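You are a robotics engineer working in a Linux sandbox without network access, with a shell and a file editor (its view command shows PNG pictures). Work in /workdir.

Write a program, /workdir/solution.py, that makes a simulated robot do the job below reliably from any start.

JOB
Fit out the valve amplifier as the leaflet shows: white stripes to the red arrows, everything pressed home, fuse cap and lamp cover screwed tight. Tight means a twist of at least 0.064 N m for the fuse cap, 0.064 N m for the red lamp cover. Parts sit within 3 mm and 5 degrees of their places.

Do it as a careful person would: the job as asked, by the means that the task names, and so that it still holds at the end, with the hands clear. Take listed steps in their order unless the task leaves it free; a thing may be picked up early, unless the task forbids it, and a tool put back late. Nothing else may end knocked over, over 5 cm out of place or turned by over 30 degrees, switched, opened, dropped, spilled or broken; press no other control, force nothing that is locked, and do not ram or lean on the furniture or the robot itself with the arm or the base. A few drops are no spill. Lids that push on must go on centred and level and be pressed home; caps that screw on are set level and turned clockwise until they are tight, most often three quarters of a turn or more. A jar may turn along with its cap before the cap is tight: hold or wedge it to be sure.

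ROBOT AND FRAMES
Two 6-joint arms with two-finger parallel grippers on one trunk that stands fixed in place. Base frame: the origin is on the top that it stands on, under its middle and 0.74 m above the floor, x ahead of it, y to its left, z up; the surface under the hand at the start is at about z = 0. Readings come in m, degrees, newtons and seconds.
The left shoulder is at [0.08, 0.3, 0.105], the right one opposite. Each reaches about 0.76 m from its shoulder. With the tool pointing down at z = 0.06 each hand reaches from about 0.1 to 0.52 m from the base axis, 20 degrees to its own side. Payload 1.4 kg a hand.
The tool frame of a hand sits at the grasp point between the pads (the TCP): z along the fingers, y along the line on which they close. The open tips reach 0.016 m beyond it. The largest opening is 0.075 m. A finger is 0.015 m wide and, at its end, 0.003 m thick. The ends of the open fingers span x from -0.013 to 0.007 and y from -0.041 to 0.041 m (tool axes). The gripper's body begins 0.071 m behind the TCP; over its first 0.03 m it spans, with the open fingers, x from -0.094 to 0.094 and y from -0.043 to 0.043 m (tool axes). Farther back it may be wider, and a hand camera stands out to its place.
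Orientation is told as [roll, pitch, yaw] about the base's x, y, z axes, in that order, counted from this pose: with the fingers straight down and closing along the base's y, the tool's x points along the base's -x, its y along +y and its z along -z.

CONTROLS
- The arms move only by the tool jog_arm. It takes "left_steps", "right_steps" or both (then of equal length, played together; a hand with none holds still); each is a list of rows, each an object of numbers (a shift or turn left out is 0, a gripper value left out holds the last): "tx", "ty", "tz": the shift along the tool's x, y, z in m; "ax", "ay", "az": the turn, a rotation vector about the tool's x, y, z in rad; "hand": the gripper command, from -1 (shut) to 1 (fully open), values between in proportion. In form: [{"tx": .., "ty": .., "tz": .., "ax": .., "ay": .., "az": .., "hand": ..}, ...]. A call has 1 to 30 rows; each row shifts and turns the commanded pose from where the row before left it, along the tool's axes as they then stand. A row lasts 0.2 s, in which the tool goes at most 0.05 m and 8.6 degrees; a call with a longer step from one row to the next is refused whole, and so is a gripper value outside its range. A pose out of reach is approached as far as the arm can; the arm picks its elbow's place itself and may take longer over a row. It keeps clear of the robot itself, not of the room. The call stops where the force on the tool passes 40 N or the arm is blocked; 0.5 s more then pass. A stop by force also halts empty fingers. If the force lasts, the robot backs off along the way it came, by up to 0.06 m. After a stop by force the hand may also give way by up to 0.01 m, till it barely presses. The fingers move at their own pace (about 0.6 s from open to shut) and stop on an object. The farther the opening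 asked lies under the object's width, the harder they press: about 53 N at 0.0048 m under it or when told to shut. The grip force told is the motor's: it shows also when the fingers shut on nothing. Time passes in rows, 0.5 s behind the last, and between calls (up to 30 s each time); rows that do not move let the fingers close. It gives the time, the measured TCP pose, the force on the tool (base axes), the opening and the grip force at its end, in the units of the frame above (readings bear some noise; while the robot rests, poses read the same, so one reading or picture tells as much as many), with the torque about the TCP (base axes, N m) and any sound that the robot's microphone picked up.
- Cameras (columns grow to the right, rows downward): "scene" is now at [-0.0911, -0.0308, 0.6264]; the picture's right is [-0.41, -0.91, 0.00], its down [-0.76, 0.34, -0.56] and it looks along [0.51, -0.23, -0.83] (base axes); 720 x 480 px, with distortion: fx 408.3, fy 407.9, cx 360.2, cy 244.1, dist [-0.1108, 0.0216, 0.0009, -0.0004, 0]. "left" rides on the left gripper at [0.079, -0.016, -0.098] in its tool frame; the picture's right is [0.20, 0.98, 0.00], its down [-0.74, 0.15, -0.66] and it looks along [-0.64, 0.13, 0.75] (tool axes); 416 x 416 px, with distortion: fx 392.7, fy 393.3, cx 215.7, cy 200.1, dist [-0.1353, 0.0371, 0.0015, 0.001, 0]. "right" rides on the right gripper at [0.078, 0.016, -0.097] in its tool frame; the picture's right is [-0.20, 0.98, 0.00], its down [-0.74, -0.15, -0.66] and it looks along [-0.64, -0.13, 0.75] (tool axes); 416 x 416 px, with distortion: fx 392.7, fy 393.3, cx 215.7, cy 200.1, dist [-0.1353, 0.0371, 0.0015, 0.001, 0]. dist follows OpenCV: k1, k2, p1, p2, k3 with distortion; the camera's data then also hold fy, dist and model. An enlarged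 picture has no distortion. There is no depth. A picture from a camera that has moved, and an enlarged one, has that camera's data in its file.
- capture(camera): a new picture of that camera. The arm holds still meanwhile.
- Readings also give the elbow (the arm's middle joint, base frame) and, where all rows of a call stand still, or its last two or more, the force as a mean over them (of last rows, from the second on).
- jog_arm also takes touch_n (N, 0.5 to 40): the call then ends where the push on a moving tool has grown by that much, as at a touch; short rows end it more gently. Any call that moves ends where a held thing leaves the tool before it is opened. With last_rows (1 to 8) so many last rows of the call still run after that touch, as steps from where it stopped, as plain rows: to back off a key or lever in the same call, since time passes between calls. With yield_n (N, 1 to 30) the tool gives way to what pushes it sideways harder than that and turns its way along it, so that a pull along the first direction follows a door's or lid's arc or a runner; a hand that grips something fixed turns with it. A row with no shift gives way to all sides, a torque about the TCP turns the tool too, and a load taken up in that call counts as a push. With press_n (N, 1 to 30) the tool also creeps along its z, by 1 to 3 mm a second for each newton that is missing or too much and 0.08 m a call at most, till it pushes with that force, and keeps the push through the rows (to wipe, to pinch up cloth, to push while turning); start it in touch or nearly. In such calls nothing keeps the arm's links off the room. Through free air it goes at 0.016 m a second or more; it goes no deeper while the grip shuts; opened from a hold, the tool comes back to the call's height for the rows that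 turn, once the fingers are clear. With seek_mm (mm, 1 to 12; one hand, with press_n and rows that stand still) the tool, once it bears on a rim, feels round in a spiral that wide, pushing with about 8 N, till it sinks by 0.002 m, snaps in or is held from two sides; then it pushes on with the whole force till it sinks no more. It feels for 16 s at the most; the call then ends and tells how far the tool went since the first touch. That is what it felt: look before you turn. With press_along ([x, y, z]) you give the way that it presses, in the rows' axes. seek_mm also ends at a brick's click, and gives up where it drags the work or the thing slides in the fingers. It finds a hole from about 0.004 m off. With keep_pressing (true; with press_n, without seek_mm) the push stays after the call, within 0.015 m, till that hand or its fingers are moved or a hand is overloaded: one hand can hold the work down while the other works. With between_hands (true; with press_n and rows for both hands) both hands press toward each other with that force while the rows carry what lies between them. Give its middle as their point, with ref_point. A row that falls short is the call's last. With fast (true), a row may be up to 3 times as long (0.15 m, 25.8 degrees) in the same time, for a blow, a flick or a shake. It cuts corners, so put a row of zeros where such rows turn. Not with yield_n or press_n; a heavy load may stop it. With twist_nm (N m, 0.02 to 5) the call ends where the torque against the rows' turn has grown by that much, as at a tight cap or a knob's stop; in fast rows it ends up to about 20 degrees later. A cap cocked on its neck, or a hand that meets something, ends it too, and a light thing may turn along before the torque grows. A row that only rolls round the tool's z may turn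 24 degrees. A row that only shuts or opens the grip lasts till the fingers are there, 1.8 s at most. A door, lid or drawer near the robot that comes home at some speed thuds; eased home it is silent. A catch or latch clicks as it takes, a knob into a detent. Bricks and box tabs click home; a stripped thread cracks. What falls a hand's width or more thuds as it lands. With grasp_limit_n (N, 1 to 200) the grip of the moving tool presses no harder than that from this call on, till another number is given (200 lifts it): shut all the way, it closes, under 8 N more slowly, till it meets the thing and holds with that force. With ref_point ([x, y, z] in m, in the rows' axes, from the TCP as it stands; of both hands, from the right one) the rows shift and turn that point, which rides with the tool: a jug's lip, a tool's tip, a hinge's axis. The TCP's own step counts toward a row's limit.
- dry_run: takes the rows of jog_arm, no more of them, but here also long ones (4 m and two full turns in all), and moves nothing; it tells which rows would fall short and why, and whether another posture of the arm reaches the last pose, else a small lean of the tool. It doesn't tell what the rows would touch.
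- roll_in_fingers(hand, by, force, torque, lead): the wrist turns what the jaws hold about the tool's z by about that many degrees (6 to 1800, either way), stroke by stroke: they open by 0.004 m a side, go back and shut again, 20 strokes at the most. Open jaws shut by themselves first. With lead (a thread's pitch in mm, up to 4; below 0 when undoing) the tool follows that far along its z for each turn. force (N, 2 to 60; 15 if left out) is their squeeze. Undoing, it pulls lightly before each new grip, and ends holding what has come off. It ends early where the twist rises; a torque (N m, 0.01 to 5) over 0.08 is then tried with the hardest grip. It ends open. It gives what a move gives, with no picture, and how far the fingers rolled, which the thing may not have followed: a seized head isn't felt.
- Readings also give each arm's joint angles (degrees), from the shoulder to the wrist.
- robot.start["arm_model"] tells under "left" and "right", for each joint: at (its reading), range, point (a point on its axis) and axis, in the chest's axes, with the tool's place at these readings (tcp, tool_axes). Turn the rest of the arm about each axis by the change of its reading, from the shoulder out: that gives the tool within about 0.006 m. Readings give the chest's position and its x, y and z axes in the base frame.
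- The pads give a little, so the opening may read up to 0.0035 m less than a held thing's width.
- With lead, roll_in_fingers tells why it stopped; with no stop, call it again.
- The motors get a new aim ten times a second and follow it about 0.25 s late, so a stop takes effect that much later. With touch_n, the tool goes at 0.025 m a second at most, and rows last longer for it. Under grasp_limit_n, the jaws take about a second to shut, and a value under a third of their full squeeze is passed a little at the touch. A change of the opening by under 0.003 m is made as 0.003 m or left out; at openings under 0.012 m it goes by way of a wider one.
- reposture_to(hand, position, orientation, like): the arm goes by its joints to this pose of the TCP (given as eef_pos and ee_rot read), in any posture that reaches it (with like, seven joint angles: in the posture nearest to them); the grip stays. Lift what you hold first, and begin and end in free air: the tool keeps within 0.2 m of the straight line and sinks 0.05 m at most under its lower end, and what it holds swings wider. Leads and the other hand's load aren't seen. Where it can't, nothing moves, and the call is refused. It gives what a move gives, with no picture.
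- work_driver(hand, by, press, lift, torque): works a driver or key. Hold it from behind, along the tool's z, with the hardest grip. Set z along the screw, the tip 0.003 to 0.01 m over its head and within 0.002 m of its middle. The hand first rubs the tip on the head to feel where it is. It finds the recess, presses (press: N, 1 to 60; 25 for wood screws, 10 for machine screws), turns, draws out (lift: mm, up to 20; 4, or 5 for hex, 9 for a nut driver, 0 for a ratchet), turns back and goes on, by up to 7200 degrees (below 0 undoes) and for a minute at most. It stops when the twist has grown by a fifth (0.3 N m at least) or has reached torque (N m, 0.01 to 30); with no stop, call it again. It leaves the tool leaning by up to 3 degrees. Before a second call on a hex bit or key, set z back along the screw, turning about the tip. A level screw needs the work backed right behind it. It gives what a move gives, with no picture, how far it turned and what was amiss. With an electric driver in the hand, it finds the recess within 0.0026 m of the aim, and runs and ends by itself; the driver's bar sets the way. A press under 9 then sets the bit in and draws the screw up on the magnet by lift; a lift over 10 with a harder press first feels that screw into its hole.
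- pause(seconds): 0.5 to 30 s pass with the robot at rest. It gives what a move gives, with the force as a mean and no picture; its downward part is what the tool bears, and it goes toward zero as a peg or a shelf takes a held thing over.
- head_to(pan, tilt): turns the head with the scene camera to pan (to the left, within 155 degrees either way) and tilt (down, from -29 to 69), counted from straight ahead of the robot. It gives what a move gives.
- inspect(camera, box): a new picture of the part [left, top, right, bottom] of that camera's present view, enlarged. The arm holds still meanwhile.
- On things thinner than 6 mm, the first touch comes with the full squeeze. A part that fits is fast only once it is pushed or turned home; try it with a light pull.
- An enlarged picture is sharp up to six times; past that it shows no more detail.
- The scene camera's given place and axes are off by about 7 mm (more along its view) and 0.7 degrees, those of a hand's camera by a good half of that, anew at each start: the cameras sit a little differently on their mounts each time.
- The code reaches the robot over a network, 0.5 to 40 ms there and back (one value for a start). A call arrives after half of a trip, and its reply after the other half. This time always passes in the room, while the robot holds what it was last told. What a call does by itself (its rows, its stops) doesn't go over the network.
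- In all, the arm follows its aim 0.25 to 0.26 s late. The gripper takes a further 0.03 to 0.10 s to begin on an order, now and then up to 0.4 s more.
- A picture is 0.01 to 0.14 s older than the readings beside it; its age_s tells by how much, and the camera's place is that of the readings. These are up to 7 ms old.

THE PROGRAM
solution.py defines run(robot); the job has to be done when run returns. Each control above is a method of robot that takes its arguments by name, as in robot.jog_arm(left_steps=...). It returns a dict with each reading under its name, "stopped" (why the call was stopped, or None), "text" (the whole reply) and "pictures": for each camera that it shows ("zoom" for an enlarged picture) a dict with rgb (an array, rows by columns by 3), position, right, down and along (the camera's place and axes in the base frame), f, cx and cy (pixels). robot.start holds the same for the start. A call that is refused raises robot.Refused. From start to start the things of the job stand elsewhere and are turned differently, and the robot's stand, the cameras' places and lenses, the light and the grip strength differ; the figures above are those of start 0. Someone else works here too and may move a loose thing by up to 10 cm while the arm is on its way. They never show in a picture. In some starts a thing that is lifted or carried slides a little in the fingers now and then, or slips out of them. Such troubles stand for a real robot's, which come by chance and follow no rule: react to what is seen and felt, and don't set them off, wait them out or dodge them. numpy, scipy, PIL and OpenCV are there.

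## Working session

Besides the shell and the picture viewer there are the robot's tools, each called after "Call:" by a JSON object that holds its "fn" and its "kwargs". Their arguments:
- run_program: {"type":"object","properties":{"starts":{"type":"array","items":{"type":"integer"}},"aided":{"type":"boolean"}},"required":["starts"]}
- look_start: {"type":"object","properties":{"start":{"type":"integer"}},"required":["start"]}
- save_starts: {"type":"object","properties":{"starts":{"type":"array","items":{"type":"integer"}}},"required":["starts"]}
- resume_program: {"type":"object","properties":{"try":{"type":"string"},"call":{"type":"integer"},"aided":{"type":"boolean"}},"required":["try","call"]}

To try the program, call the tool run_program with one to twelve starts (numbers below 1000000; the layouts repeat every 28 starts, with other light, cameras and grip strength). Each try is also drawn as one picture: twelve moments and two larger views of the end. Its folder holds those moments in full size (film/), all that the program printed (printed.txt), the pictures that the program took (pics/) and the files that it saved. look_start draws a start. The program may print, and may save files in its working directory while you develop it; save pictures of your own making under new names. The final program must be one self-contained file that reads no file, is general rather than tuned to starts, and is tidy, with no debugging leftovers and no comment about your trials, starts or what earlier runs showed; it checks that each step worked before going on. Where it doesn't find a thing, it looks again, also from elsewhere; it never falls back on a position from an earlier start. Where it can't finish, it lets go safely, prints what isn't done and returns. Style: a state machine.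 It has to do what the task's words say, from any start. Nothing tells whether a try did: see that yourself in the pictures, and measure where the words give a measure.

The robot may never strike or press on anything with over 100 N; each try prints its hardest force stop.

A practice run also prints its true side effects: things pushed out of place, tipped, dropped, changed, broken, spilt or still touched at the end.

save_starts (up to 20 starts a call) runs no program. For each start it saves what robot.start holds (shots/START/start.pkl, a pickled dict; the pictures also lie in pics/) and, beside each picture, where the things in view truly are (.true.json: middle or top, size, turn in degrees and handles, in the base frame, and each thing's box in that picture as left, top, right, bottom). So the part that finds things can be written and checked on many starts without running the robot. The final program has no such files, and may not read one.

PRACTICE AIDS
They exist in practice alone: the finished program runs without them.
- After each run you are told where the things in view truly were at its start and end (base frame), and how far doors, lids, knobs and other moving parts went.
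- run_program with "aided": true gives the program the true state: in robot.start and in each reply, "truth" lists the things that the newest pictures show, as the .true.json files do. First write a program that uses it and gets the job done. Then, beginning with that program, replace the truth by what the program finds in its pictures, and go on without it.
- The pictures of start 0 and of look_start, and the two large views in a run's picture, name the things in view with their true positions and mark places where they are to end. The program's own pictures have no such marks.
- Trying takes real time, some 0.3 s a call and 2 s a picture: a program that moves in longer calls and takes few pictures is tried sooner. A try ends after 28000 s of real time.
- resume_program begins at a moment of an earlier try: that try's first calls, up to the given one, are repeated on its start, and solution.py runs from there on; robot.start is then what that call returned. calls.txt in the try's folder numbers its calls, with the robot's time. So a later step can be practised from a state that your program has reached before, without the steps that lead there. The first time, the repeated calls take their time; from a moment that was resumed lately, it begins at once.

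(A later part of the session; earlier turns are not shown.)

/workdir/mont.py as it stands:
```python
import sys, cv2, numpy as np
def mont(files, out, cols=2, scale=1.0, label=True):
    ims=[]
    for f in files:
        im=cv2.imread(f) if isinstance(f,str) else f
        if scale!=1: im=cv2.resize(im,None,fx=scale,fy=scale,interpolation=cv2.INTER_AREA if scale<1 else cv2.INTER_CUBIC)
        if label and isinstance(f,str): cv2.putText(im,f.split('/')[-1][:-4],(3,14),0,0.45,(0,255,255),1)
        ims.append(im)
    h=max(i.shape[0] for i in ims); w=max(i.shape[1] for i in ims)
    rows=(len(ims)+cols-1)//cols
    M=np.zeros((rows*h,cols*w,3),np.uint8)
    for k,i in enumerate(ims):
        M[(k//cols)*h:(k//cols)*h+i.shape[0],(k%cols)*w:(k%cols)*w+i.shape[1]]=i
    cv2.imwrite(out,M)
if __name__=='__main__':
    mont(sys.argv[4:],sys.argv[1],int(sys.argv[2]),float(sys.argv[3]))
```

```bash
cd /workdir; cut -c1-200 runs/026_start4/log.txt | grep -v twist; grep twist runs/026_start4/log.txt | awk '{printf "%s:%s(%s) ", $1,$3,$7}'
```

```text
  39 prepare cpu 2.0 
  47    rack scene n 6 True el 52 d [0.3 1.5] 0.1 cam moved [0.8 0.2 1.1] [ 0.  -0.1 -0. ]
  47 survey cpu 21.0 [('blue capacitor', 1), ('cream knob', 1), ('pilot bulb', 1), ('fuse cap', 1)] unseen 746
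  70 search cpu 1.3 [('blue capacitor', 1), ('fuse cap', 1)] unseen 587
  75 search cpu 0.7 [('blue capacitor', 1), ('fuse cap', 1)] unseen 509
  81 search cpu 0.6 [('blue capacitor', 1), ('fuse cap', 1)] unseen 451
  86 search cpu 0.4 [('blue capacitor', 1), ('fuse cap', 1)] unseen 399
  92 search cpu 0.6 [('blue capacitor', 1)] unseen 376
  92 search cpu 0.0 [('blue capacitor', 1)] unseen 376
  92 choose cpu 0.3 === white fuse at [ -73.7 -262.5   23.5] stands 1 may_seat 1 cost 0.7 right
  95    check #1 q 0.70 moved [-1.6  1.6 -0.5] stripe 0 or 1 err [-2.9 -0.9 -1. ] tyaw -92/-0 ttilt 0
 100    check #2 q 0.75 moved [-0.  -1.5  0.1] stripe 0 or 1 err [-2.8 -2.3 -0.9] tyaw -92/-0 ttilt 0
 100    level -0.9 -> [ 0.1 -0.   0.1]
 100 approach cpu 0.7 
 103    take w 4.8 miss [0.1 0.1 1.8] F [-1.  1.  0.] g 57.9
 104    inhand #3 q 0.79 reg 0 stripe 0 d [ 0.6 -0.3 -0.1] [-0.2 -0.6  0. ] foot [ -75.5 -262.9   29.6] err [-2.  -1.8 -1.4] tyaw -92/0 ttilt 1
 104 grasp cpu 0.2 
 106 carry cpu 0.1 -> SEAT [-63.7 -86.   63. ] toolz [  8.9   9.8 -99.1]
 106    inhand #4 q 0.75 reg 52 stripe 0 d [ 0.3 -0.   0.1] [ 0.  -0.1 -0. ] foot [-63.2 -86.5 105.2] err [ 1.3  0.3 -0.8] tyaw -63/28 ttilt 0
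 106    holder [-63.5 -86.   55.5] d [0.2 0.  0. ]
 107    inhand #5 q 0.71 reg 51 stripe 0 d [ 0.1  0.2 -0.1] [0.1 0.2 0. ] foot [-63.8 -86.2 100.1] err [ 0.7  0.8 -0.9] tyaw -63/28 ttilt 1
 107    holder [-63.6 -85.6  55.5] d [-0.   0.4  0. ]
 110    hover miss [-0.2 -0.7  0.2]
 115    push 4.0 foot [-63.8 -85.5  71.7] F [5.  3.9 2.6]
 116    slide [-0.9 -0.5  0. ] -> True foot [-63.4 -85.3  63.5] aim [-63.6 -85.6  63. ]
 119 insert cpu 0.6 
 119    CONFIRM #6 white fuse q 0.75 d [-0.3 -0.3 -0.8] tilt 0.7 err [-0.   0.4  0. ] tyaw -61/28 ttilt 0 
 119 confirm cpu 0.2 
 119 choose cpu 0.4 === pilot bulb at [130.9 -79.   12.2] stands 1 may_seat 1 cost 0.8 right
 123    check #7 q 0.85 moved [ 1.5  8.5 -1. ] stripe 0 or 1 err [-0.2  0.1 -1.8] tyaw -55/180 ttilt 0
 126    check #8 q 0.92 moved [-1.   0.3  1.4] stripe 0 or 1 err [-1.2  0.3 -0.4] tyaw -55/180 ttilt 0
 126    level -0.4 -> [0. 0. 0.]
 126 approach cpu 0.8 
 129    take w 7.8 miss [ 0.6 -1.4  3.1] F [0.7 1.2 1.1] g 57.8
 131    inhand #9 q 0.75 reg 0 stripe 0 d [-1.8  0.3 -0.5] [1. 3. 0.] foot [128.7 -72.8  27.9] err [-0.4 -1.3 -0.1] tyaw -55/180 ttilt 1
 131 grasp cpu 0.2 
 134 carry cpu 0.3 -> SEAT [ -63.7 -148.    57. ] toolz [  7.3   3.7 -99.7]
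 134    inhand #10 q 0.77 reg 14 stripe 0 d [-0.3  0.2  0.4] [0.3 0.5 0. ] foot [ -63.1 -147.9   94.5] err [ 0.2  1.  -0.5] tyaw -12/-136 ttilt 3
 134    holder [ -63.5 -147.5   55.5] d [0.2 0.5 0. ]
 140    hover miss [ 0.5  0.5 -0.1]
 145    push 4.0 foot [ -64.5 -147.1   59. ] F [1.5 1.9 2.9]
 146    slide [-0.9 -0.3  0. ] -> True foot [ -64.3 -147.    57. ] aim [ -63.5 -147.5   57. ]
 149 insert cpu 0.3 
 149    CONFIRM #11 pilot bulb q 0.83 d [-0.6 -0.9  1.4] tilt 2.2 err [0.  0.5 0. ] tyaw -12/-136 ttilt 0 
 149 confirm cpu 0.2 
 149 choose cpu 2.8 === fuse cap at [-216.7 -316.     8.4] stands 1 may_seat 1 cost 9.6 right
 155    check #12 q 0.86 moved [-4.   1.6 -0.1] stripe 0 or 1 err [-6.3 -3.4 -0.6] tyaw -87/180 ttilt 0
 160    check #13 q 0.61 moved [-0.1  1.3  2.2] stripe 0 or 1 err [-6.1 -2.   1.6] tyaw -87/180 ttilt 0
 160    level 1.6 -> [ 0.2 -0.2 -0.3]
 160 approach cpu 4.3 
 165    take w 18.6 miss [ 0.5 -0.5 -1.2] F [ 0.   1.3 -0.1] g 57.8
 166    inhand #14 q 0.81 reg 0 stripe 0 d [-0.8  0.9  0.2] [0.9 0.7 0. ] foot [-203.7 -325.1   30.3] err [-3.9 -2.8  0.2] tyaw -87/-180 ttilt 1
 166 grasp cpu 0.2 
 170 carry cpu 0.3 -> stand [-242.5    5.8    0. ] toolz [-46.6  27.9 -84. ]
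 170    inhand #15 q 0.92 reg 0 stripe 0 d [-0.1  0.1  0.1] [0.5 0.3 0. ] foot [-240.7    4.8   20.5] err [-2.3  1.9  1.5] tyaw -86/-179 ttilt 2
 174 set_down cpu 0.2 
 174 choose cpu 1.2 === fuse cap at [-242.5    5.8    9. ] stands 1 may_seat 1 cost 0.5 right
 178    check #16 q 0.83 moved [1.3 1.9 0.8] stripe 0 or 1 err [-0.7  3.8  0.8] tyaw -86/-179 ttilt 0
 178    level 0.8 -> [-0.  -0.  -0.1]
 178 approach cpu 0.3 
 181    take w 18.4 miss [-0.4 -0.8  0.3] F [-0.6 -0.4  1.4] g 57.7
 182    inhand #17 q 0.74 reg 0 stripe 0 d [0.1 0.1 1.4] [ 0.  -0.6 -0. ] foot [-243.     3.6   35.2] err [-0.3  3.6  2.2] tyaw -86/-179 ttilt 1
 182 grasp cpu 0.3 
 184 carry cpu 0.1 -> SEAT [-63.7 -86.   78. ] toolz [ 13.4  -8.1 -98.8]
 184    inhand #18 q 0.77 reg 8 stripe 0 d [ 0.3 -0.  -0.1] [ 0.1 -0.1 -0. ] foot [-63.8 -84.4 110.5] err [ 1.6 -1.5 -1.5] tyaw -133/134 ttilt 1
 184    holder [-63.4 -85.9  55.5] d [0.3 0.1 0. ]
 190    hover miss [-0.5  0.2  0. ]
 200    push 8.0 foot [-62.4 -87.3  76. ] F [-0.2 -1.2  5.4]
 200    stir 3.1 from 79.1
 200    lower -> True foot [-62.4 -87.3  76. ] aim [-63.4 -85.9  78. ]
 203 insert cpu 0.3 
 203    CONFIRM #19 fuse cap q 0.52 d [ 0.2 -0.3 -0.2] tilt 1.1 err [0.1 0.1 0. ] tyaw -137/134 ttilt 0 
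 203 confirm cpu 0.2 
 203 choose cpu 0.0 
 207    CONFIRM #20 fuse cap q 0.57 d [-0.3  0.3 -0.7] tilt 0.7 err [0.1 0.1 0. ] tyaw -137/134 ttilt 0 
 274 screw cpu 0.8 
 274 choose cpu 0.9 === red lamp cover at [   0.1 -218.9   14.6] stands 0 may_seat 1 cost 5.4 right
 277    check #21 q 0.69 moved [-2.6 -2.4 -0.7] stripe 0 or 1 err [-2.9 -1.2  1. ] tyaw 91/-86 ttilt 72
 281    check #22 q 0.00 moved [0. 0. 0.] stripe 0 or 1 err [-2.9 -1.2  1. ] tyaw 91/-86 ttilt 72
 281 TROUBLE in approach : the red lamp cover does not show from above the hold
 281 recover cpu 0.0 
 281 search cpu 0.0 [('blue capacitor', 1)] unseen 330
 281 choose cpu 1.0 === red lamp cover at [  -2.4 -221.3   14. ] stands 0 may_seat 1 cost 6.9 right
 285    check #23 q 0.67 moved [ 1.4 -0.2  1.4] stripe 0 or 1 err [-2.8 -1.5  2.5] tyaw 91/-92 ttilt 72
 290    check #24 q 0.86 moved [-0.6 -3.1 -3.4] stripe 0 or 1 err [-2.3 -4.5 -1. ] tyaw 91/-87 ttilt 72
 290    level -4.1 -> [0.1 0.2 0.4]
 290 approach cpu 2.7 
 296    take w 14.8 miss [-0.8 -0.5  0.2] F [-0.5 -0.6  0.4] g 58.1
 297    inhand #25 q 0.73 reg 0 stripe 0 d [ 0.2  1.5 -0.1] [ 1.  -0.6 -0. ] foot [  -1.1 -211.5   44.5] err [-2.  -6.7 -0.1] tyaw 141/-88 ttilt 72
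 297 grasp cpu 0.1 
 302 carry cpu 0.7 -> stand [-66.  -45.   55.5] toolz [ 70.9 -21.5 -67.1]
 302    inhand #26 q 0.86 reg 44 stripe 0 d [1.  0.7 5.7] [-26.8  -0.7   0.2] foot [-63.6 -44.4  82.3] err [-5.5  2.   9.5] tyaw -177/74 ttilt 8
 304    inhand #27 q 0.82 reg 24 stripe 0 d [-0.6 -1.2  4.6] [3.6 0.6 0. ] foot [-63.9 -45.3  82.6] err [ 0.3 -0.4 16.1] tyaw -175/74 ttilt 19
 304 TROUBLE in set_down : the red lamp cover sits too differently in the fingers
 305 recover cpu 0.0 
 307 carry cpu 0.2 -> SEAT [ -63.7 -148.    66. ] toolz [ 35.3 -22.1 -90.9]
 307    inhand #28 q 0.82 reg 28 stripe 0 d [-0.5 -0.5 -2.7] [-1.4  1.3 -0. ] foot [ -61.4 -143.2   98. ] err [-0.   0.1 13.5] tyaw 170/59 ttilt 16
 307    holder [ -64.1 -148.4   55.5] d [-0.4 -0.4  0. ]
 308    inhand #29 q 0.83 reg 27 stripe 0 d [0.4 0.9 0.3] [ 0.1 -0.2 -0. ] foot [ -64.2 -146.4   99.3] err [-0.6 -0.4 13.8] tyaw 170/59 ttilt 17
 308    holder [ -64.2 -148.    55.5] d [-0.1  0.4  0. ]
 313    hover miss [ 0.2  0.2 -0.1]
 326    push 8.0 foot [ -63.3 -148.4   78.2] F [-1.6 -1.3  6.6]
 326    stir 3.1 from 78.7
 333    push 8.0 foot [ -63.2 -148.6   78.3] F [-1.2  0.6  6.8]
 333    stir 3.1 from 78.2
 333    lower -> False foot [ -63.2 -148.6   78.3] aim [ -64.2 -148.    66. ]
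 334    inhand #30 q 0.81 reg 27 stripe 0 d [-2.2 -0.1 -2.5] [3.5 3.6 0.1] foot [ -62.5 -150.7   91.2] err [-0.1 -2.1 10.6] tyaw 171/59 ttilt 8
 334    holder [ -64.2 -148.    55.5] d [0. 0. 0.]
 340    hover miss [-1.3 -2.2 -4.1]
 350    push 8.0 foot [ -64.6 -151.    75.4] F [-0.6 -1.2  7.1]
 350    stir 3.1 from 79.5
 359    push 8.0 foot [ -64.7 -150.5   75.5] F [0.1 0.1 5.3]
 359    stir 3.1 from 76.5
 366    push 8.0 foot [ -64.6 -150.4   75.6] F [ 0.9 -0.8  6.6]
 366    stir 3.1 from 75.5
 366    lower -> False foot [ -64.6 -150.4   75.6] aim [ -64.2 -148.    66. ]
 367    inhand #31 q 0.80 reg 27 stripe 0 d [ 0.8  1.2 -0. ] [ 1.7 -1.6 -0. ] foot [ -64.5 -151.1   93.4] err [-0.9 -2.1 10.9] tyaw 171/59 ttilt 5
 367    holder [ -64.2 -148.    55.5] d [0. 0. 0.]
 373    hover miss [-1.5 -1.6 -4.7]
 383    push 8.0 foot [ -65.4 -149.    74.9] F [ 0.4 -0.4  6.5]
 383    stir 3.1 from 79.3
 392    push 8.0 foot [ -65.7 -148.6   74.8] F [0.6 0.  6.6]
 392    stir 3.1 from 76.0
 400    push 8.0 foot [ -65.8 -148.3   74.6] F [ 0.  -2.1  8.1]
 400    stir 3.1 from 74.8
 400    lower -> False foot [ -65.8 -148.3   74.6] aim [ -64.2 -148.    66. ]
 401    inhand #32 q 0.76 reg 28 stripe 0 d [ 0.8  0.4 -0.7] [ 0.8 -1.9 -0. ] foot [ -61.4 -145.3   94.6] err [-1.  -0.5 10.1] tyaw 172/59 ttilt 1
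 401    holder [ -64.2 -147.8   55.5] d [-0.   0.2  0. ]
 406    hover miss [-0.5  0.  -0.1]
 416    push 8.0 foot [ -65.5 -148.6   74.6] F [-1.   3.9  8.9]
 416    stir 3.1 from 78.6
 426    push 8.0 foot [ -65.2 -149.1   74.5] F [-1.7  3.6  8.8]
 426    stir 3.1 from 75.9
 433    push 8.0 foot [ -65.5 -148.2   74.6] F [-0.3 -1.2  6. ]
 433    stir 3.1 from 74.5
 433    lower -> False foot [ -65.5 -148.2   74.6] aim [ -64.2 -147.8   66. ]
 434    inhand #33 q 0.73 reg 27 stripe 0 d [0.6 0.2 0.3] [ 0.7 -0.1 -0. ] foot [ -63.1 -145.3   95.1] err [-0.6 -1.4  9.6] tyaw 171/59 ttilt 1
 434    holder [ -64.2 -147.8   55.5] d [0. 0. 0.]
 435    hover miss [-0.3  0.1 -1.3]
 446    push 8.0 foot [ -65.5 -147.8   74.5] F [-0.8 -1.   8.2]
 446    stir 3.1 from 75.8
 454    push 8.0 foot [ -65.5 -147.8   74.8] F [-0.5 -0.8  7.1]
 454    stir 3.1 from 74.5
 454    lower -> False foot [ -65.5 -147.8   74.8] aim [ -64.2 -147.8   66. ]
 455    inhand #34 q 0.72 reg 27 stripe 0 d [-0.4 -0.3 -3.9] [-10.2  -1.2   0.1] foot [ -62.  -145.4   90.7] err [-2.6  0.6  7. ] tyaw 172/59 ttilt 1
 455    holder [ -64.2 -147.8   55.5] d [0. 0. 0.]
 455 TROUBLE in insert : the red lamp cover does not go in
 456 recover cpu 0.0 
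 459 carry cpu 0.1 -> stand [-157.6 -367.1    0. ] toolz [-34.    1.6 -94. ]
 459    inhand #35 q 0.71 reg 0 stripe 0 d [ 0.  -0.1  0.1] [-0.1 -0.1  0. ] foot [-157.4 -366.5   21. ] err [-4.  -2.4  7.5] tyaw 23/-89 ttilt 12
 464 set_down cpu 0.2 
 464 choose cpu 1.1 === red lamp cover at [-157.6 -367.1   12.5] stands 1 may_seat 1 cost 0.4 right
 467    check #36 q 0.84 moved [ 1.6 -0.7  1.9] stripe 0 or 1 err [-4.7 -3.5  1.4] tyaw 23/-89 ttilt 0
 467    level 1.9 -> [-0.1  0.1 -0.1]
 467 approach cpu 0.2 
 471    take w 16.0 miss [-0.8  1.4  1.1] F [-0.6 -1.4  1.3] g 57.9
 472    inhand #37 q 0.83 reg 0 stripe 0 d [ 0.1 -0.5  0.7] [ 2.8 -1.8 -0. ] foot [-160.8 -362.8   35.9] err [-5.  -2.3  2.4] tyaw 23/-89 ttilt 0
 472 grasp cpu 0.2 
 474 carry cpu 0.2 -> SEAT [ -63.7 -148.    66. ] toolz [  2.7   8.1 -99.6]
 474    inhand #38 q 0.85 reg 31 stripe 0 d [0.4 0.4 0.7] [ 0.2 -0.3 -0. ] foot [ -64.4 -148.   102.1] err [-0.1 -1.2  1.6] tyaw 95/-17 ttilt 4
 474    holder [ -63.6 -147.4   55.5] d [0.1 0.6 0. ]
 480    hover miss [-1.5  0.  -1.2]
 491    push 8.0 foot [ -65.3 -148.3   67.1] F [ 0.1 -0.4  7.9]
 491    stir 3.1 from 69.8
 491    lower -> True foot [ -65.3 -148.3   67.1] aim [ -63.6 -147.4   66. ]
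 494 insert cpu 0.3 
 494    CONFIRM #39 red lamp cover q 0.68 d [-1.1 -1.1  1.3] tilt 1.1 err [ 0.9  0.6 -0.5] tyaw 87/-17 ttilt 0 
 494 confirm cpu 0.2 
 494 choose cpu 0.0 
 496    CONFIRM #40 red lamp cover q 0.64 d [-0.7 -0.4  0.9] tilt 1.6 err [ 0.9  0.6 -0.5] tyaw 87/-17 ttilt 0 
 542 screw cpu 0.7 
 542 TIME LIMIT
 544 finish cpu 0.0 
 544 END real 509 cpu 54
212:0.14(100.8) 214:0.09(100.6) 215:0.03(100.3) 220:0.08(102.4) 222:0.09(102.2) 223:-0.01(102.1) 228:0.09(101.6) 230:0.07(101.3) 231:0.00(100.6) 236:0.05(102.3) 238:0.07(101.8) 239:0.01(100.4) 244:0.10(101.4) 245:-0.02(101.4) 250:0.08(101.8) 252:0.09(101.5) 253:0.01(100.5) 258:0.06(101.8) 260:0.08(101.7) 261:-0.05(101.4) 267:0.10(101.4) 268:0.10(101.3) 272:0.23(101.6) 273:0.07(101.1) 500:0.12(93.8) 502:-0.02(93.6) 504:0.01(93.5) 509:0.12(95.5) 510:0.02(95.4) 515:0.10(95.5) 517:0.09(95.2) 518:-0.01(95.4) 524:0.09(95.1) 525:0.01(95.1) 526:0.04(94.0) 532:0.06(94.9) 533:0.11(94.6) 534:0.02(94.4) 540:0.13(95.2) 541:0.04(94.1) 
```

```bash
cd /workdir; cut -c1-200 runs/026_start21/log.txt; cat dev/rec.py; head -5 runs/026_start21/calls.txt | cut -c1-300
```

```text
  40 prepare cpu 1.8 
  48    rack scene n 6 True el 55 d [-0.4  0.3] -0.2 cam moved [0.6 0.  0.7] [ 0.  -0.1 -0. ]
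  48 survey cpu 22.0 [('red lamp cover', 1), ('cream knob', 1), ('valve shield', 1)] unseen 780
  72    GIVE UP cream knob [  51.9 -209.6    8.5]
  72 search cpu 2.2 [('cream knob', 1)] unseen 717
  80 search cpu 0.5 [('cream knob', 1)] unseen 640
  85 search cpu 0.4 [('cream knob', 1)] unseen 587
  88 search cpu 0.5 [('cream knob', 1)] unseen 544
  93 search cpu 0.4 [('cream knob', 1)] unseen 460
  96    GIVE UP cream knob [-186.7 -290.6    8.2]
  96 search cpu 0.9 [] unseen 561
  96 search cpu 0.0 [] unseen 561
  96 choose cpu 4.8 === cream knob at [ 123.5 -335.8   16. ] stands 1 may_seat 1 cost 0.8 right
 103    check #1 q 0.71 moved [-9.8 -4.4 -0.2] stripe 0 or 1 err [-2.8 -2.5 -1.1] tyaw 67/180 ttilt 0
 106    check #2 q 0.81 moved [-0.7 -0.2 -0.8] stripe 0 or 1 err [-3.4 -2.6 -1.9] tyaw 67/180 ttilt 0
 106    level -1.4 -> [ 0.1 -0.1  0.6]
 106 approach cpu 0.8 
 108    take w 18.3 miss [-1.3  0.7  0.6] F [ 0.9 -1.4  0.6] g 55.0
 110    inhand #3 q 0.88 reg 0 stripe 0 d [-0.8  0.1  0.3] [ 0.3 -0.6 -0. ] foot [ 110.5 -339.3   36.6] err [-2.9 -2.2  0.1] tyaw 68/180 ttilt 1
 110 grasp cpu 0.2 
 114 carry cpu 0.2 -> SEAT [-63.5 150.   59. ] toolz [ 12.7   7.6 -98.9]
 114    inhand #4 q 0.93 reg 23 stripe 0 d [-0.3  0.5  0.1] [ 0.2 -0.3 -0. ] foot [-66.5 148.2  78.7] err [ 1.1  0.3 -0.8] tyaw 81/-167 ttilt 0
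 114    holder [-62.7 149.9  55.5] d [ 0.8 -0.1  0. ]
 120    hover miss [-0.5  0.6 -1.5]
 125    push 4.0 foot [-62.9 150.   59.2] F [0.6 1.1 3.9]
 126    slide [-0.6 -0.8  0. ] -> True foot [-62.  150.1  59.5] aim [-62.7 149.9  59. ]
 127    push 9.0 foot [-62.4 149.6  58.6] F [-1.2 -0.4  8.2]
 128    ! jog_arm heard: snap
 128    push 18.0 foot [-63.2 149.7  56.6] F [-0.1 -0.5 15.4]
 132 insert cpu 0.3 
 132    CONFIRM #5 cream knob q 0.91 d [-0.4  0.5 -0.7] tilt 0.8 err [ 0.8 -0.1 -0.5] tyaw 82/-167 ttilt 0 
 132 confirm cpu 0.3 
 132 choose cpu 4.7 === cream knob at [ 112.8 -340.9   16.7] stands 1 may_seat 1 cost 0.7 right
 140    check #6 q 0.09 moved [0. 0. 0.] stripe 0 or 1 err [ 162.  -495.8  -51.3] tyaw 82/-180 ttilt 0
 140    GIVE UP cream knob [ 112.8 -340.9   16.7]
 140 TROUBLE in approach : no cream knob shows where it was expected
 140 recover cpu 0.0 
 144 search cpu 0.8 [] unseen 497
 144 search cpu 0.0 [] unseen 497
 144 choose cpu 5.0 === cream knob at [-198.5 -294.8    8.5] stands 1 may_seat 1 cost 0.5 right
 152    check #7 q 0.73 moved [0.5 2.8 0.4] stripe 0 or 1 err [-4.6  0.2 -0.2] tyaw 120/-180 ttilt 0
 156    check #8 q 0.73 moved [-0.4 -0.   0.1] stripe 0 or 1 err [-4.9  0.2 -0.1] tyaw 120/180 ttilt 0
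 156    level 0.4 -> [-0.  0. -0.]
 156 approach cpu 1.0 
 159    take w 18.6 miss [ 0.5 -0.5  1.3] F [ 0.4 -1.5  0.1] g 55.0
 160    inhand #9 q 0.92 reg 0 stripe 0 d [ 0.  -0.1  0.6] [-0.   0.3 -0. ] foot [-194.5 -288.1   32.1] err [-4.9  1.9  0.6] tyaw 121/180 ttilt 1
 160 grasp cpu 0.2 
 166 carry cpu 0.2 -> SEAT [-63.5  98.   59. ] toolz [  1.1  14.3 -99. ]
 166    inhand #10 q 0.74 reg 24 stripe 0 d [-0.2  1.  -0.6] [0. 0. 0.] foot [-64.3  97.5  82.6] err [-0.8  1.6 -0.9] tyaw -1/58 ttilt 1
 166    holder [-64.8  99.   55.5] d [-1.2  1.1  0. ]
 172    hover miss [0.2 0.4 0.2]
 177    push 4.0 foot [-65.5  99.2  58.7] F [-0.8 -2.1  3.3]
 177    slide [-0.7 -0.7  0. ] -> True foot [-64.9  99.   59.1] aim [-64.8  99.   59. ]
 179    push 9.0 foot [-65.7  99.4  58.2] F [ 0.1 -0.5  8.6]
 180    ! jog_arm heard: snap
 180    push 18.0 foot [-66.   99.5  56.5] F [-0.7 -1.7 13.6]
 183 insert cpu 0.3 
 183    CONFIRM #11 cream knob q 0.87 d [ 1.  -0.2 -0.9] tilt 0.5 err [-1.2  1.1 -0.5] tyaw -1/58 ttilt 0 
 183 confirm cpu 0.2 
 183 choose cpu 3.8 === cream knob at [-121.6 -416.     8.7] stands 1 may_seat 1 cost 0.8 right
 190    check #12 q 0.73 moved [-0.9  1.8  0. ] stripe 0 or 1 err [-5.2 -2.  -0.3] tyaw -156/-180 ttilt 0
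 193    check #13 q 0.65 moved [-0.4  1.8  0.9] stripe 0 or 1 err [-5.6 -0.3  0.6] tyaw -156/-180 ttilt 0
 193    level 1.1 -> [-0.   0.1 -0.1]
 193 approach cpu 1.0 
 196    take w 18.0 miss [-0.1 -0.4  0.4] F [-0.2  1.1  0.6] g 55.0
 197    inhand #14 q 0.94 reg 0 stripe 0 d [-0.4  0.1  0.1] [ 0.4 -0.1 -0. ] foot [-122.9 -411.5   32.7] err [-5.3  0.6  1.2] tyaw -157/-180 ttilt 1
 197 grasp cpu 0.2 
 201 carry cpu 0.4 -> SEAT [-63.5  46.   59. ] toolz [  -0.4    1.2 -100. ]
 201    inhand #15 q 0.86 reg 32 stripe 0 d [ 0.1 -0.   0.1] [ 0.1 -0.  -0. ] foot [-64.3  43.2  82.9] err [ 0.2  1.1 -0.6] tyaw -84/-107 ttilt 1
 201    holder [-63.5  46.   55.5] d [0. 0. 0.]
 205    hover miss [ 0.   0.3 -0.8]
 210    push 4.0 foot [-64.9  47.9  59.7] F [0.4 0.6 3.8]
 211    slide [-0.7 -0.7  0. ] -> True foot [-64.5  47.9  59.7] aim [-63.5  46.   59. ]
 212    push 9.0 foot [-65.2  48.7  58.7] F [ 0.2 -0.8  7.9]
 213    ! jog_arm heard: snap
 213    push 18.0 foot [-65.3  49.1  56.9] F [-0.8 -0.9 14.5]
 216 insert cpu 0.3 
 216    CONFIRM #16 cream knob q 0.86 d [-0.4  0.8 -0.7] tilt 0.3 err [-0.   0.  -0.5] tyaw -84/-107 ttilt 0 
 216 confirm cpu 0.2 
 216 choose cpu 2.7 === cream knob at [  28.3 -215.7   13.3] stands 0 may_seat 1 cost 9.6 right
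 222    check #17 q 0.67 moved [7.1 2.6 0.4] stripe 0 or 1 err [-6.9  0.3  3.7] tyaw 11/91 ttilt 100
 229    check #18 q 0.84 moved [ 3.1  0.5 -3.4] stripe 0 or 1 err [-3.9  0.8  0.3] tyaw 11/92 ttilt 100
 229    level -0.0 -> [0. 0. 0.]
 229 approach cpu 4.1 
 234    take w 18.9 miss [1.2 0.3 0.1] F [ 0.  -1.3  2.2] g 55.2
 235    inhand #19 q 0.82 reg 0 stripe 0 d [-0.7 -0.7 -0.1] [-0.9  0.3 -0. ] foot [  41.2 -228.7   40.4] err [-3.9 -0.2  0. ] tyaw 10/92 ttilt 99
 235 grasp cpu 0.2 
 242 carry cpu 1.1 -> lay [-150.4  255.1   12.1] toolz [ 27.1   0.9 -96.2]
 242    inhand #20 q 0.81 reg 0 stripe 0 d [-0.  -0.2  0.1] [-0.3 -0.   0. ] foot [-150.8  255.3   30.8] err [2.1 0.4 2. ] tyaw -81/-0 ttilt 101
 247 set_down cpu 0.2 
 247 choose cpu 1.0 === cream knob at [-142.1  255.3   10.3] stands 0 may_seat 1 cost 5.6 left
 249    check #21 q 0.86 moved [-1.7  1.3  0.6] stripe 0 or 1 err [0.7 1.5 1. ] tyaw -81/-0 ttilt 100
 256    check #22 q 0.80 moved [-3.7 -4.  -1.2] stripe 0 or 1 err [-3.  -2.4 -0.1] tyaw -81/-0 ttilt 100
 256    level -0.4 -> [ 0.  -0.   0.1]
 256 approach cpu 0.7 
 259    take w 18.9 miss [0.  1.  1.1] F [-1.2  1.   0.1] g 54.4
 260    inhand #23 q 0.94 reg 0 stripe 0 d [-0.1  1.9  0.4] [ 1.2 -0.6 -0. ] foot [-157.3  256.3   45.4] err [-2.5 -2.5 -0.4] tyaw -84/-1 ttilt 101
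 260 grasp cpu 0.2 
 264 carry cpu 0.1 -> lay [-122.7  447.6   12.1] toolz [ -0.6   7.4 -99.7]
 264    inhand #24 q 0.91 reg 0 stripe 0 d [-0.1  0.4 -0.2] [ 0.  -0.1 -0. ] foot [-124.   446.8   32.5] err [-5.7 -0.7 -0.2] tyaw 7/90 ttilt 102
 268 set_down cpu 0.2 
 268 choose cpu 1.0 === cream knob at [-123.   455.9   10.3] stands 0 may_seat 1 cost 3.8 left
 271    check #25 q 0.56 moved [-0.4 -0.8 -2.4] stripe 0 or 1 err [-6.4 -0.6 -1.8] tyaw 5/94 ttilt 96
 273    check #26 q 0.50 moved [ 0.7 -2.9  2. ] stripe 0 or 1 err [-5.7 -3.5  0.1] tyaw 5/93 ttilt 96
 276    check #27 q 0.60 moved [-0.4  3.4 -0. ] stripe 0 or 1 err [-6.  -0.1  0.1] tyaw 5/93 ttilt 96
 276    level -0.3 -> [-0.  -0.   0.1]
 276 approach cpu 1.0 
 280    take w 17.4 miss [-0.1 -0.8 -0.2] F [-0.2  3.4  4. ] g 55.6
 281    inhand #28 q 0.81 reg 0 stripe 0 d [-0.5 -2.8 -0.2] [-5.5 -0.1  0. ] foot [-123.9  468.    32.9] err [-7.  -0.3 -1.9] tyaw 5/93 ttilt 96
 281 grasp cpu 0.2 
 286 carry cpu 0.2 -> stand [-47.2 285.8  22. ] toolz [ 19.4 -79.5 -57.4]
 286    inhand #29 q 0.78 reg 0 stripe 0 d [ 0.2 -0.1 -0. ] [ 0.1 -0.  -0. ] foot [-47.6 286.9  40.5] err [-3.1 -1.  -0. ] tyaw 170/15 ttilt 1
 290 set_down cpu 0.2 
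 290 choose cpu 1.0 === cream knob at [-47.2 285.8  30.5] stands 1 may_seat 1 cost 0.8 right
 296    check #30 q 0.74 moved [5.3 0.2 0.1] stripe 0 or 1 err [ 1.6  1.1 -0.4] tyaw 170/15 ttilt 0
 296    level 0.1 -> [-0. -0. -0.]
 296 approach cpu 0.2 
 299    take w 18.6 miss [ 0.8 -0.9  1. ] F [1.5 2.3 1.3] g 54.7
 300    inhand #31 q 0.62 reg 0 stripe 0 d [0.  0.2 0.7] [0.4 0.8 0. ] foot [-42.9 282.1  57.8] err [1.8 1.1 0.3] tyaw 170/15 ttilt 0
 300 grasp cpu 0.2 
 303 carry cpu 0.1 -> SEAT [-63.5  -6.   59. ] toolz [ 12.    5.4 -99.1]
 303    inhand #32 q 0.88 reg 43 stripe 0 d [ 0.  -0.   0.1] [-0.   0.3 -0. ] foot [-62.8  -4.7  80.4] err [ 0.8  0.2 -1.1] tyaw 125/-31 ttilt 1
 303    holder [-63.3  -5.6  55.5] d [0.2 0.4 0. ]
 305    hover miss [-0.7 -0.2 -1.4]
 310    push 4.0 foot [-64.2  -6.2  61.1] F [-0.1  0.9  0. ]
 311    slide [-0.9 -0.5  0. ] -> True foot [-63.5  -6.   59.8] aim [-63.3  -5.6  59. ]
 312    push 9.0 foot [-64.6  -6.2  59.1] F [-0.9 -0.5  7. ]
 314    ! jog_arm heard: snap
 314    push 18.0 foot [-65.1  -5.6  57.5] F [ 0.2  0.1 14.9]
 317 insert cpu 0.3 
 317    CONFIRM #33 cream knob q 0.83 d [ 0.1 -0.  -0.7] tilt 0.6 err [ 0.2  0.4 -0.5] tyaw 125/-31 ttilt 0 
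 317 confirm cpu 0.3 
 317 choose cpu 0.0 
 319 finish cpu 0.0 
 319 END real 315 cpu 70
from data import *
KIND={k.name:k for k in KINDS+[FUSE_POST,LAMP_POST]}
def recs(pattern,tags=None,kinds=None):
    out=[]
    for f in sorted(glob.glob('/workdir/runs/'+pattern+'/m/*.pkl')):
        d=pickle.load(open(f,'rb'))
        if (tags and d['tag'] not in tags) or (kinds and not any(k in d['kind'] for k in kinds)): continue
        d['p']=thaw(d['pic']); d['name']=f.split('/')[3].replace('start','')+'#'+f[-7:-4]; out.append(d)
    return out
def bench_for(d):
    B=Bench(d['chassis']); B.rack,B.tray,B.leaflet=d['rack'],d['tray'],d['leaflet']; B.parts=[Part(KIND[n],f,quality=q,fitted=x) for n,f,q,x in d['parts']]; return B
def sight_for(d,B=None):
    B=B or bench_for(d); return Sight(d['p'],d['gains'],Screens(bodies_for(d,B,d['p'].camera)+[s.corners() for p in B.parts if p.sure for s in p.solids()]))
def unroll(p,frame,zr,half,res=.00008):
    """picture resampled on the plane through the axis that faces the camera"""
    F=along_axis(frame[:3,2],frame[:3,3],p.frame[:3,3]-frame[:3,3])
    z,y=np.meshgrid(np.arange(*zr,res),np.arange(-half,half,res))
    return np.ascontiguousarray(sample(p.rgb,p.project(apply(F,np.stack([0*y,y,z],-1))))[...,::-1])
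def overlay(d,kind,frame,s,size=460,text=''):
    p=d['p']; loc,_=CONTOURS[kind].edges(apply(inverse(frame),p.frame[:3,3]),max(kind.radius/MM/14,.4)); P=apply(frame,loc); ok=s.sees(P); px=p.project(P[ok] if ok.any() else P)
    c=(px.min(0)+px.max(0))/2; k=size/(np.ptp(px,axis=0).max()*1.15+10); M=np.array([[k,0,size/2-k*c[0]],[0,k,size/2-k*c[1]]])
    im=cv2.warpAffine(p.rgb[...,::-1].copy(),M,(size,size),flags=cv2.INTER_CUBIC); im=(255*(im/255)**.75).astype(np.uint8)
    for x in (px-c)*k+size/2: cv2.circle(im,tuple(np.round(x*16).astype(int)),12,(0,255,0),-1,cv2.LINE_AA,4)
    cv2.putText(im,d['name']+' '+text,(3,14),0,.45,(0,255,255)); return im
def shape_of(d):
    k=KIND[d['kind']]; return FUSE_IN_STAND if k is FUSE and abs(d['frame'][2,3]-TRAY_TOP)<.003 and d['tag']!='hand' else k
1 3.0 s jog_arm
2 5.5 s jog_arm
3 6.6 s head_to
4 6.6 s capture
5 6.7 s inspect
```

```bash
cd /workdir; for r in runs/02[0-5]*/log.txt; do if grep -q twist $r; then echo $r; grep -E "twist|screw" $r | awk '{if($2=="twist") printf "%s:%s ", $1,$3; else printf "\n"}'; fi; done; cat src/65_edges.py | sed -n 95,207p
```

```text
runs/025_start0/log.txt
1152:0.07 1154:0.12 1156:-0.05 1162:-0.07 1164:0.05 1165:-0.01 1172:0.12 1173:0.03 1179:0.08 1180:0.00 1186:-0.01 1189:0.10 1190:-0.01 1196:0.01 1198:0.09 1199:0.03 1260:0.11 1262:0.08 1263:-0.04 1269:0.03 1271:-0.05 1273:0.01 1279:0.09 1280:-0.01 1285:0.05 1287:0.09 1288:0.04         local, runs = CONTOURS[kind].edges(apply(inverse(now), sight.eye), max(kind.radius / MM / 14, 0.4))
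        points = apply(now, local)
        shows = sight.sees(points)
        if shows.sum() < 20:
            return frame, 0.0
        points, runs = points[shows], runs[shows] @ now[:3, :3].T
        pixels = picture.project(points)
        normals = unit(picture.project(points + 1e-4 * runs) - pixels)[:, ::-1] * (1, -1)
        shifts = moves[:, None, :3] + np.cross(moves[:, None, 3:], points - pivot)
        effects = np.sum((picture.project(points + 0.01 * shifts) - pixels) * normals, -1) / 0.01
        spread = doubt * np.percentile(np.linalg.norm(effects, axis=0), 80)
        places, clear = edges_across(sight, pixels, normals, 2.5 * spread + 3 * fine)
        offsets = doubt * chance.normal(size=(int(50 * doubt), len(moves))) * np.linspace(0, 1.5, int(50 * doubt))[:, None]
        for width in np.geomspace(max(0.4 * spread, 1.5 * fine), fine, 10):
            votes = clear * np.exp(-0.5 * ((places - (offsets @ effects)[..., None]) / width) ** 2)
            weights = votes / (votes.sum(-1, keepdims=True) + 0.2) * 25 / len(points) / width ** 2
            normal = np.einsum("mn,in,jn->mij", weights.sum(-1), effects, effects) + np.eye(len(moves))
            offsets = np.linalg.solve(normal, ((weights * places).sum(-1) @ effects.T - total)[..., None])[..., 0]
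        met = votes.max(-1).mean(1)
        best = np.argmax(met - 0.005 * np.sum((offsets + total) ** 2, 1))
        total = total + offsets[best]
    return moved(total), float(met[best]) * min(shows.mean() / 0.3, 1)


def fit_near(sight, kind, frame, pivot, moves, starts, judge=lambda *fit: fit):
    """The best fit from the frame itself and from some starts, which are given as multiples of the moves."""
    fits = []
    for offsets in [np.zeros(len(moves)), *starts]:
        step = offsets @ moves
        start = pose(place=pivot) @ from_step(step) @ pose(place=-pivot) @ frame
        fitted, met = judge(*fit_edges(sight, kind, start, pivot + step[:3], moves))
        fits.append((met - 0.03 * offsets.any(), fitted, met))
    return max(fits, key=lambda fit: fit[0])[1:]


def end_on(sight, part, reach):
    """The moves that show if a camera looks along a long part from close by, which are mostly those across its view; else None."""
    ray = unit(part.middle - sight.eye)
    if part.kind.length > 0.05 and abs(ray @ part.frame[:3, 2]) > 0.89 and sight.picture.scale_at(part.middle) < 0.0005:
        return np.array([reach, reach, 0.4 * reach, 1 * DEG, 1 * DEG, 0])[:, None] * np.kron(np.eye(2), along_axis(ray, ray)[:3, :3].T)
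    return None


def base_share(sight, kind, frame):
    """How much a valve's base has its own colour, as far as it is in view."""
    if not kind.stripe:
        return 1.0
    points = apply(frame, np.linspace(*kind.stripe, 4)[:, None, None] * MM * UP + 0.0143 * circle(24))
    shows = sight.sees(points) & (circle(24) @ frame[:3, :3].T @ unit(sight.eye - points.mean((0, 1))) > 0.4)
    shares = sight.share(sight.picture.project(points), COLOURS.index(kind.look[3][2]))
    return (shares[shows].sum() + 3) / (shows.sum() + 3)


def refit(sight, bench, part, reach=0.003):
    """Fits a resting part anew, either way round if that is still in doubt; returns how surely it shows."""
    kind, fits = FUSE_IN_STAND if part.in_stand else part.kind, []
    across = end_on(sight, part, reach) if part.examined else None
    moves = np.diag([reach, reach, 0.0015, 1 * DEG, 1 * DEG, 0 if part.stands else reach / kind.length]) if across is None else across
    for way in (1,) if part.oriented or part.stands or across is not None else (1, -1):
        start = along_axis(*bench.rested(part, way)[::-1])
        frame, met = fit_near(sight, kind, start, part.middle, moves, 1.8 * circle(4) @ np.eye(3, 6))
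        if part.examined and met < part.kind.least:
            wider = fit_near(sight, kind, start, part.middle, moves, 3.6 * circle(10) @ np.eye(3, 6))[0]
            wider, better = fit_edges(sight, kind, wider, part.middle, moves)
            frame, met = (wider, better) if better > met + 0.03 else (frame, met)
        fits.append((frame, met * min(base_share(sight, kind, frame) / 0.3, 1)))
    fits.sort(key=lambda fit: -fit[1])
    frame, met = fits[0]
    if met > DOUBTFUL * part.kind.least:
        part.move_to(frame[:3, 3], frame[:3, 2])
        part.oriented |= met > part.kind.least and (len(fits) > 1 and met - fits[1][1] > 0.12 or part.stands)
        study(sight, part)
    return met


def pinched(kind, grip):
    """How a part sits in the tool's frame once the pads have centred it and squared it up, and the height at which they hold it."""
    foot, axis = grip[:3, 3], grip[:3, 2].copy()
    crosswise = abs(axis[1]) < 0.6
    height = np.clip((np.array([0, 0, TIP_Z - 0.005]) - foot) @ axis, 0, kind.length) if crosswise else kind.length / 2
    pinch = (foot + height * axis) * (1, 0, 1)
    axis = unit(axis * (1, not crosswise, 1))
    return along_axis(axis, pinch - height * axis, grip[:3, 0]), height


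def fit_held(sight, part, tool):
    """Fits a part between the fingers, as it was or else as it has slid; returns the share of its edges that are met."""
    kind, squared = part.kind, pinched(part.kind, inverse(tool) @ part.frame)
    pinch, least, skew = apply(tool @ squared[0], squared[1] * UP), DOUBTFUL * kind.least, 4 * DEG if kind.length > 0.05 else 10 * DEG
    ways, across = np.kron(np.eye(2), tool[:3, :3].T), end_on(sight, part, 0.001) is not None
    still = np.array([0.0008, 0.0004, 0.0008, 0.7 * DEG, 1 * DEG, 0.7 * DEG])[:, None] * ways
    slid = np.array([0.003, 0.0005, 0.003, 1.5 * DEG, 5 * DEG, 1.5 * DEG])[:, None] * ways
    if across:
        still[3::2] = slid[3::2] = 0
        still[:3, :3] -= 0.7 * np.outer(still[:3, :3] @ part.frame[:3, 2], part.frame[:3, 2])

    def likely(frame, met):
        grip = inverse(tool) @ frame
        square, height = pinched(kind, grip)
        off = np.linalg.norm(apply(grip, height * UP) - apply(square, height * UP)) > 0.003 or grip[:3, 2] @ square[:3, 2] < np.cos(skew)
        return (part.frame, min(met, 0.6 * kind.least)) if off else (frame, met)

    frame, met = likely(*fit_edges(sight, kind, part.frame, pinch, still))
    near = 1.8 * np.vstack([np.eye(6)[::2], -np.eye(6)[::2]])
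    far = [(x, 0, z, 0, turn, 0) for x, z, turn in itertools.product((-3, 0, 3), (-3, 0, 3), (-4, 0, 4))]
    for starts in (near, np.array(far)):
        other, better = fit_near(sight, kind, tool @ squared[0], pinch, slid, starts, likely)
        if better > max(met + (0.15 if across else 0.05), least):
            frame, met = other, better
        if met > least:
            part.move_to(frame[:3, 3], frame[:3, 2])
            break
    return met
```

```bash
cd /workdir; rm -f /tmp/a.png; python mont.py /tmp/a.png 3 0.55 runs/026_start4/m/0{22,24,25,26,27,28}.jpg
```

```text
(no output)
```

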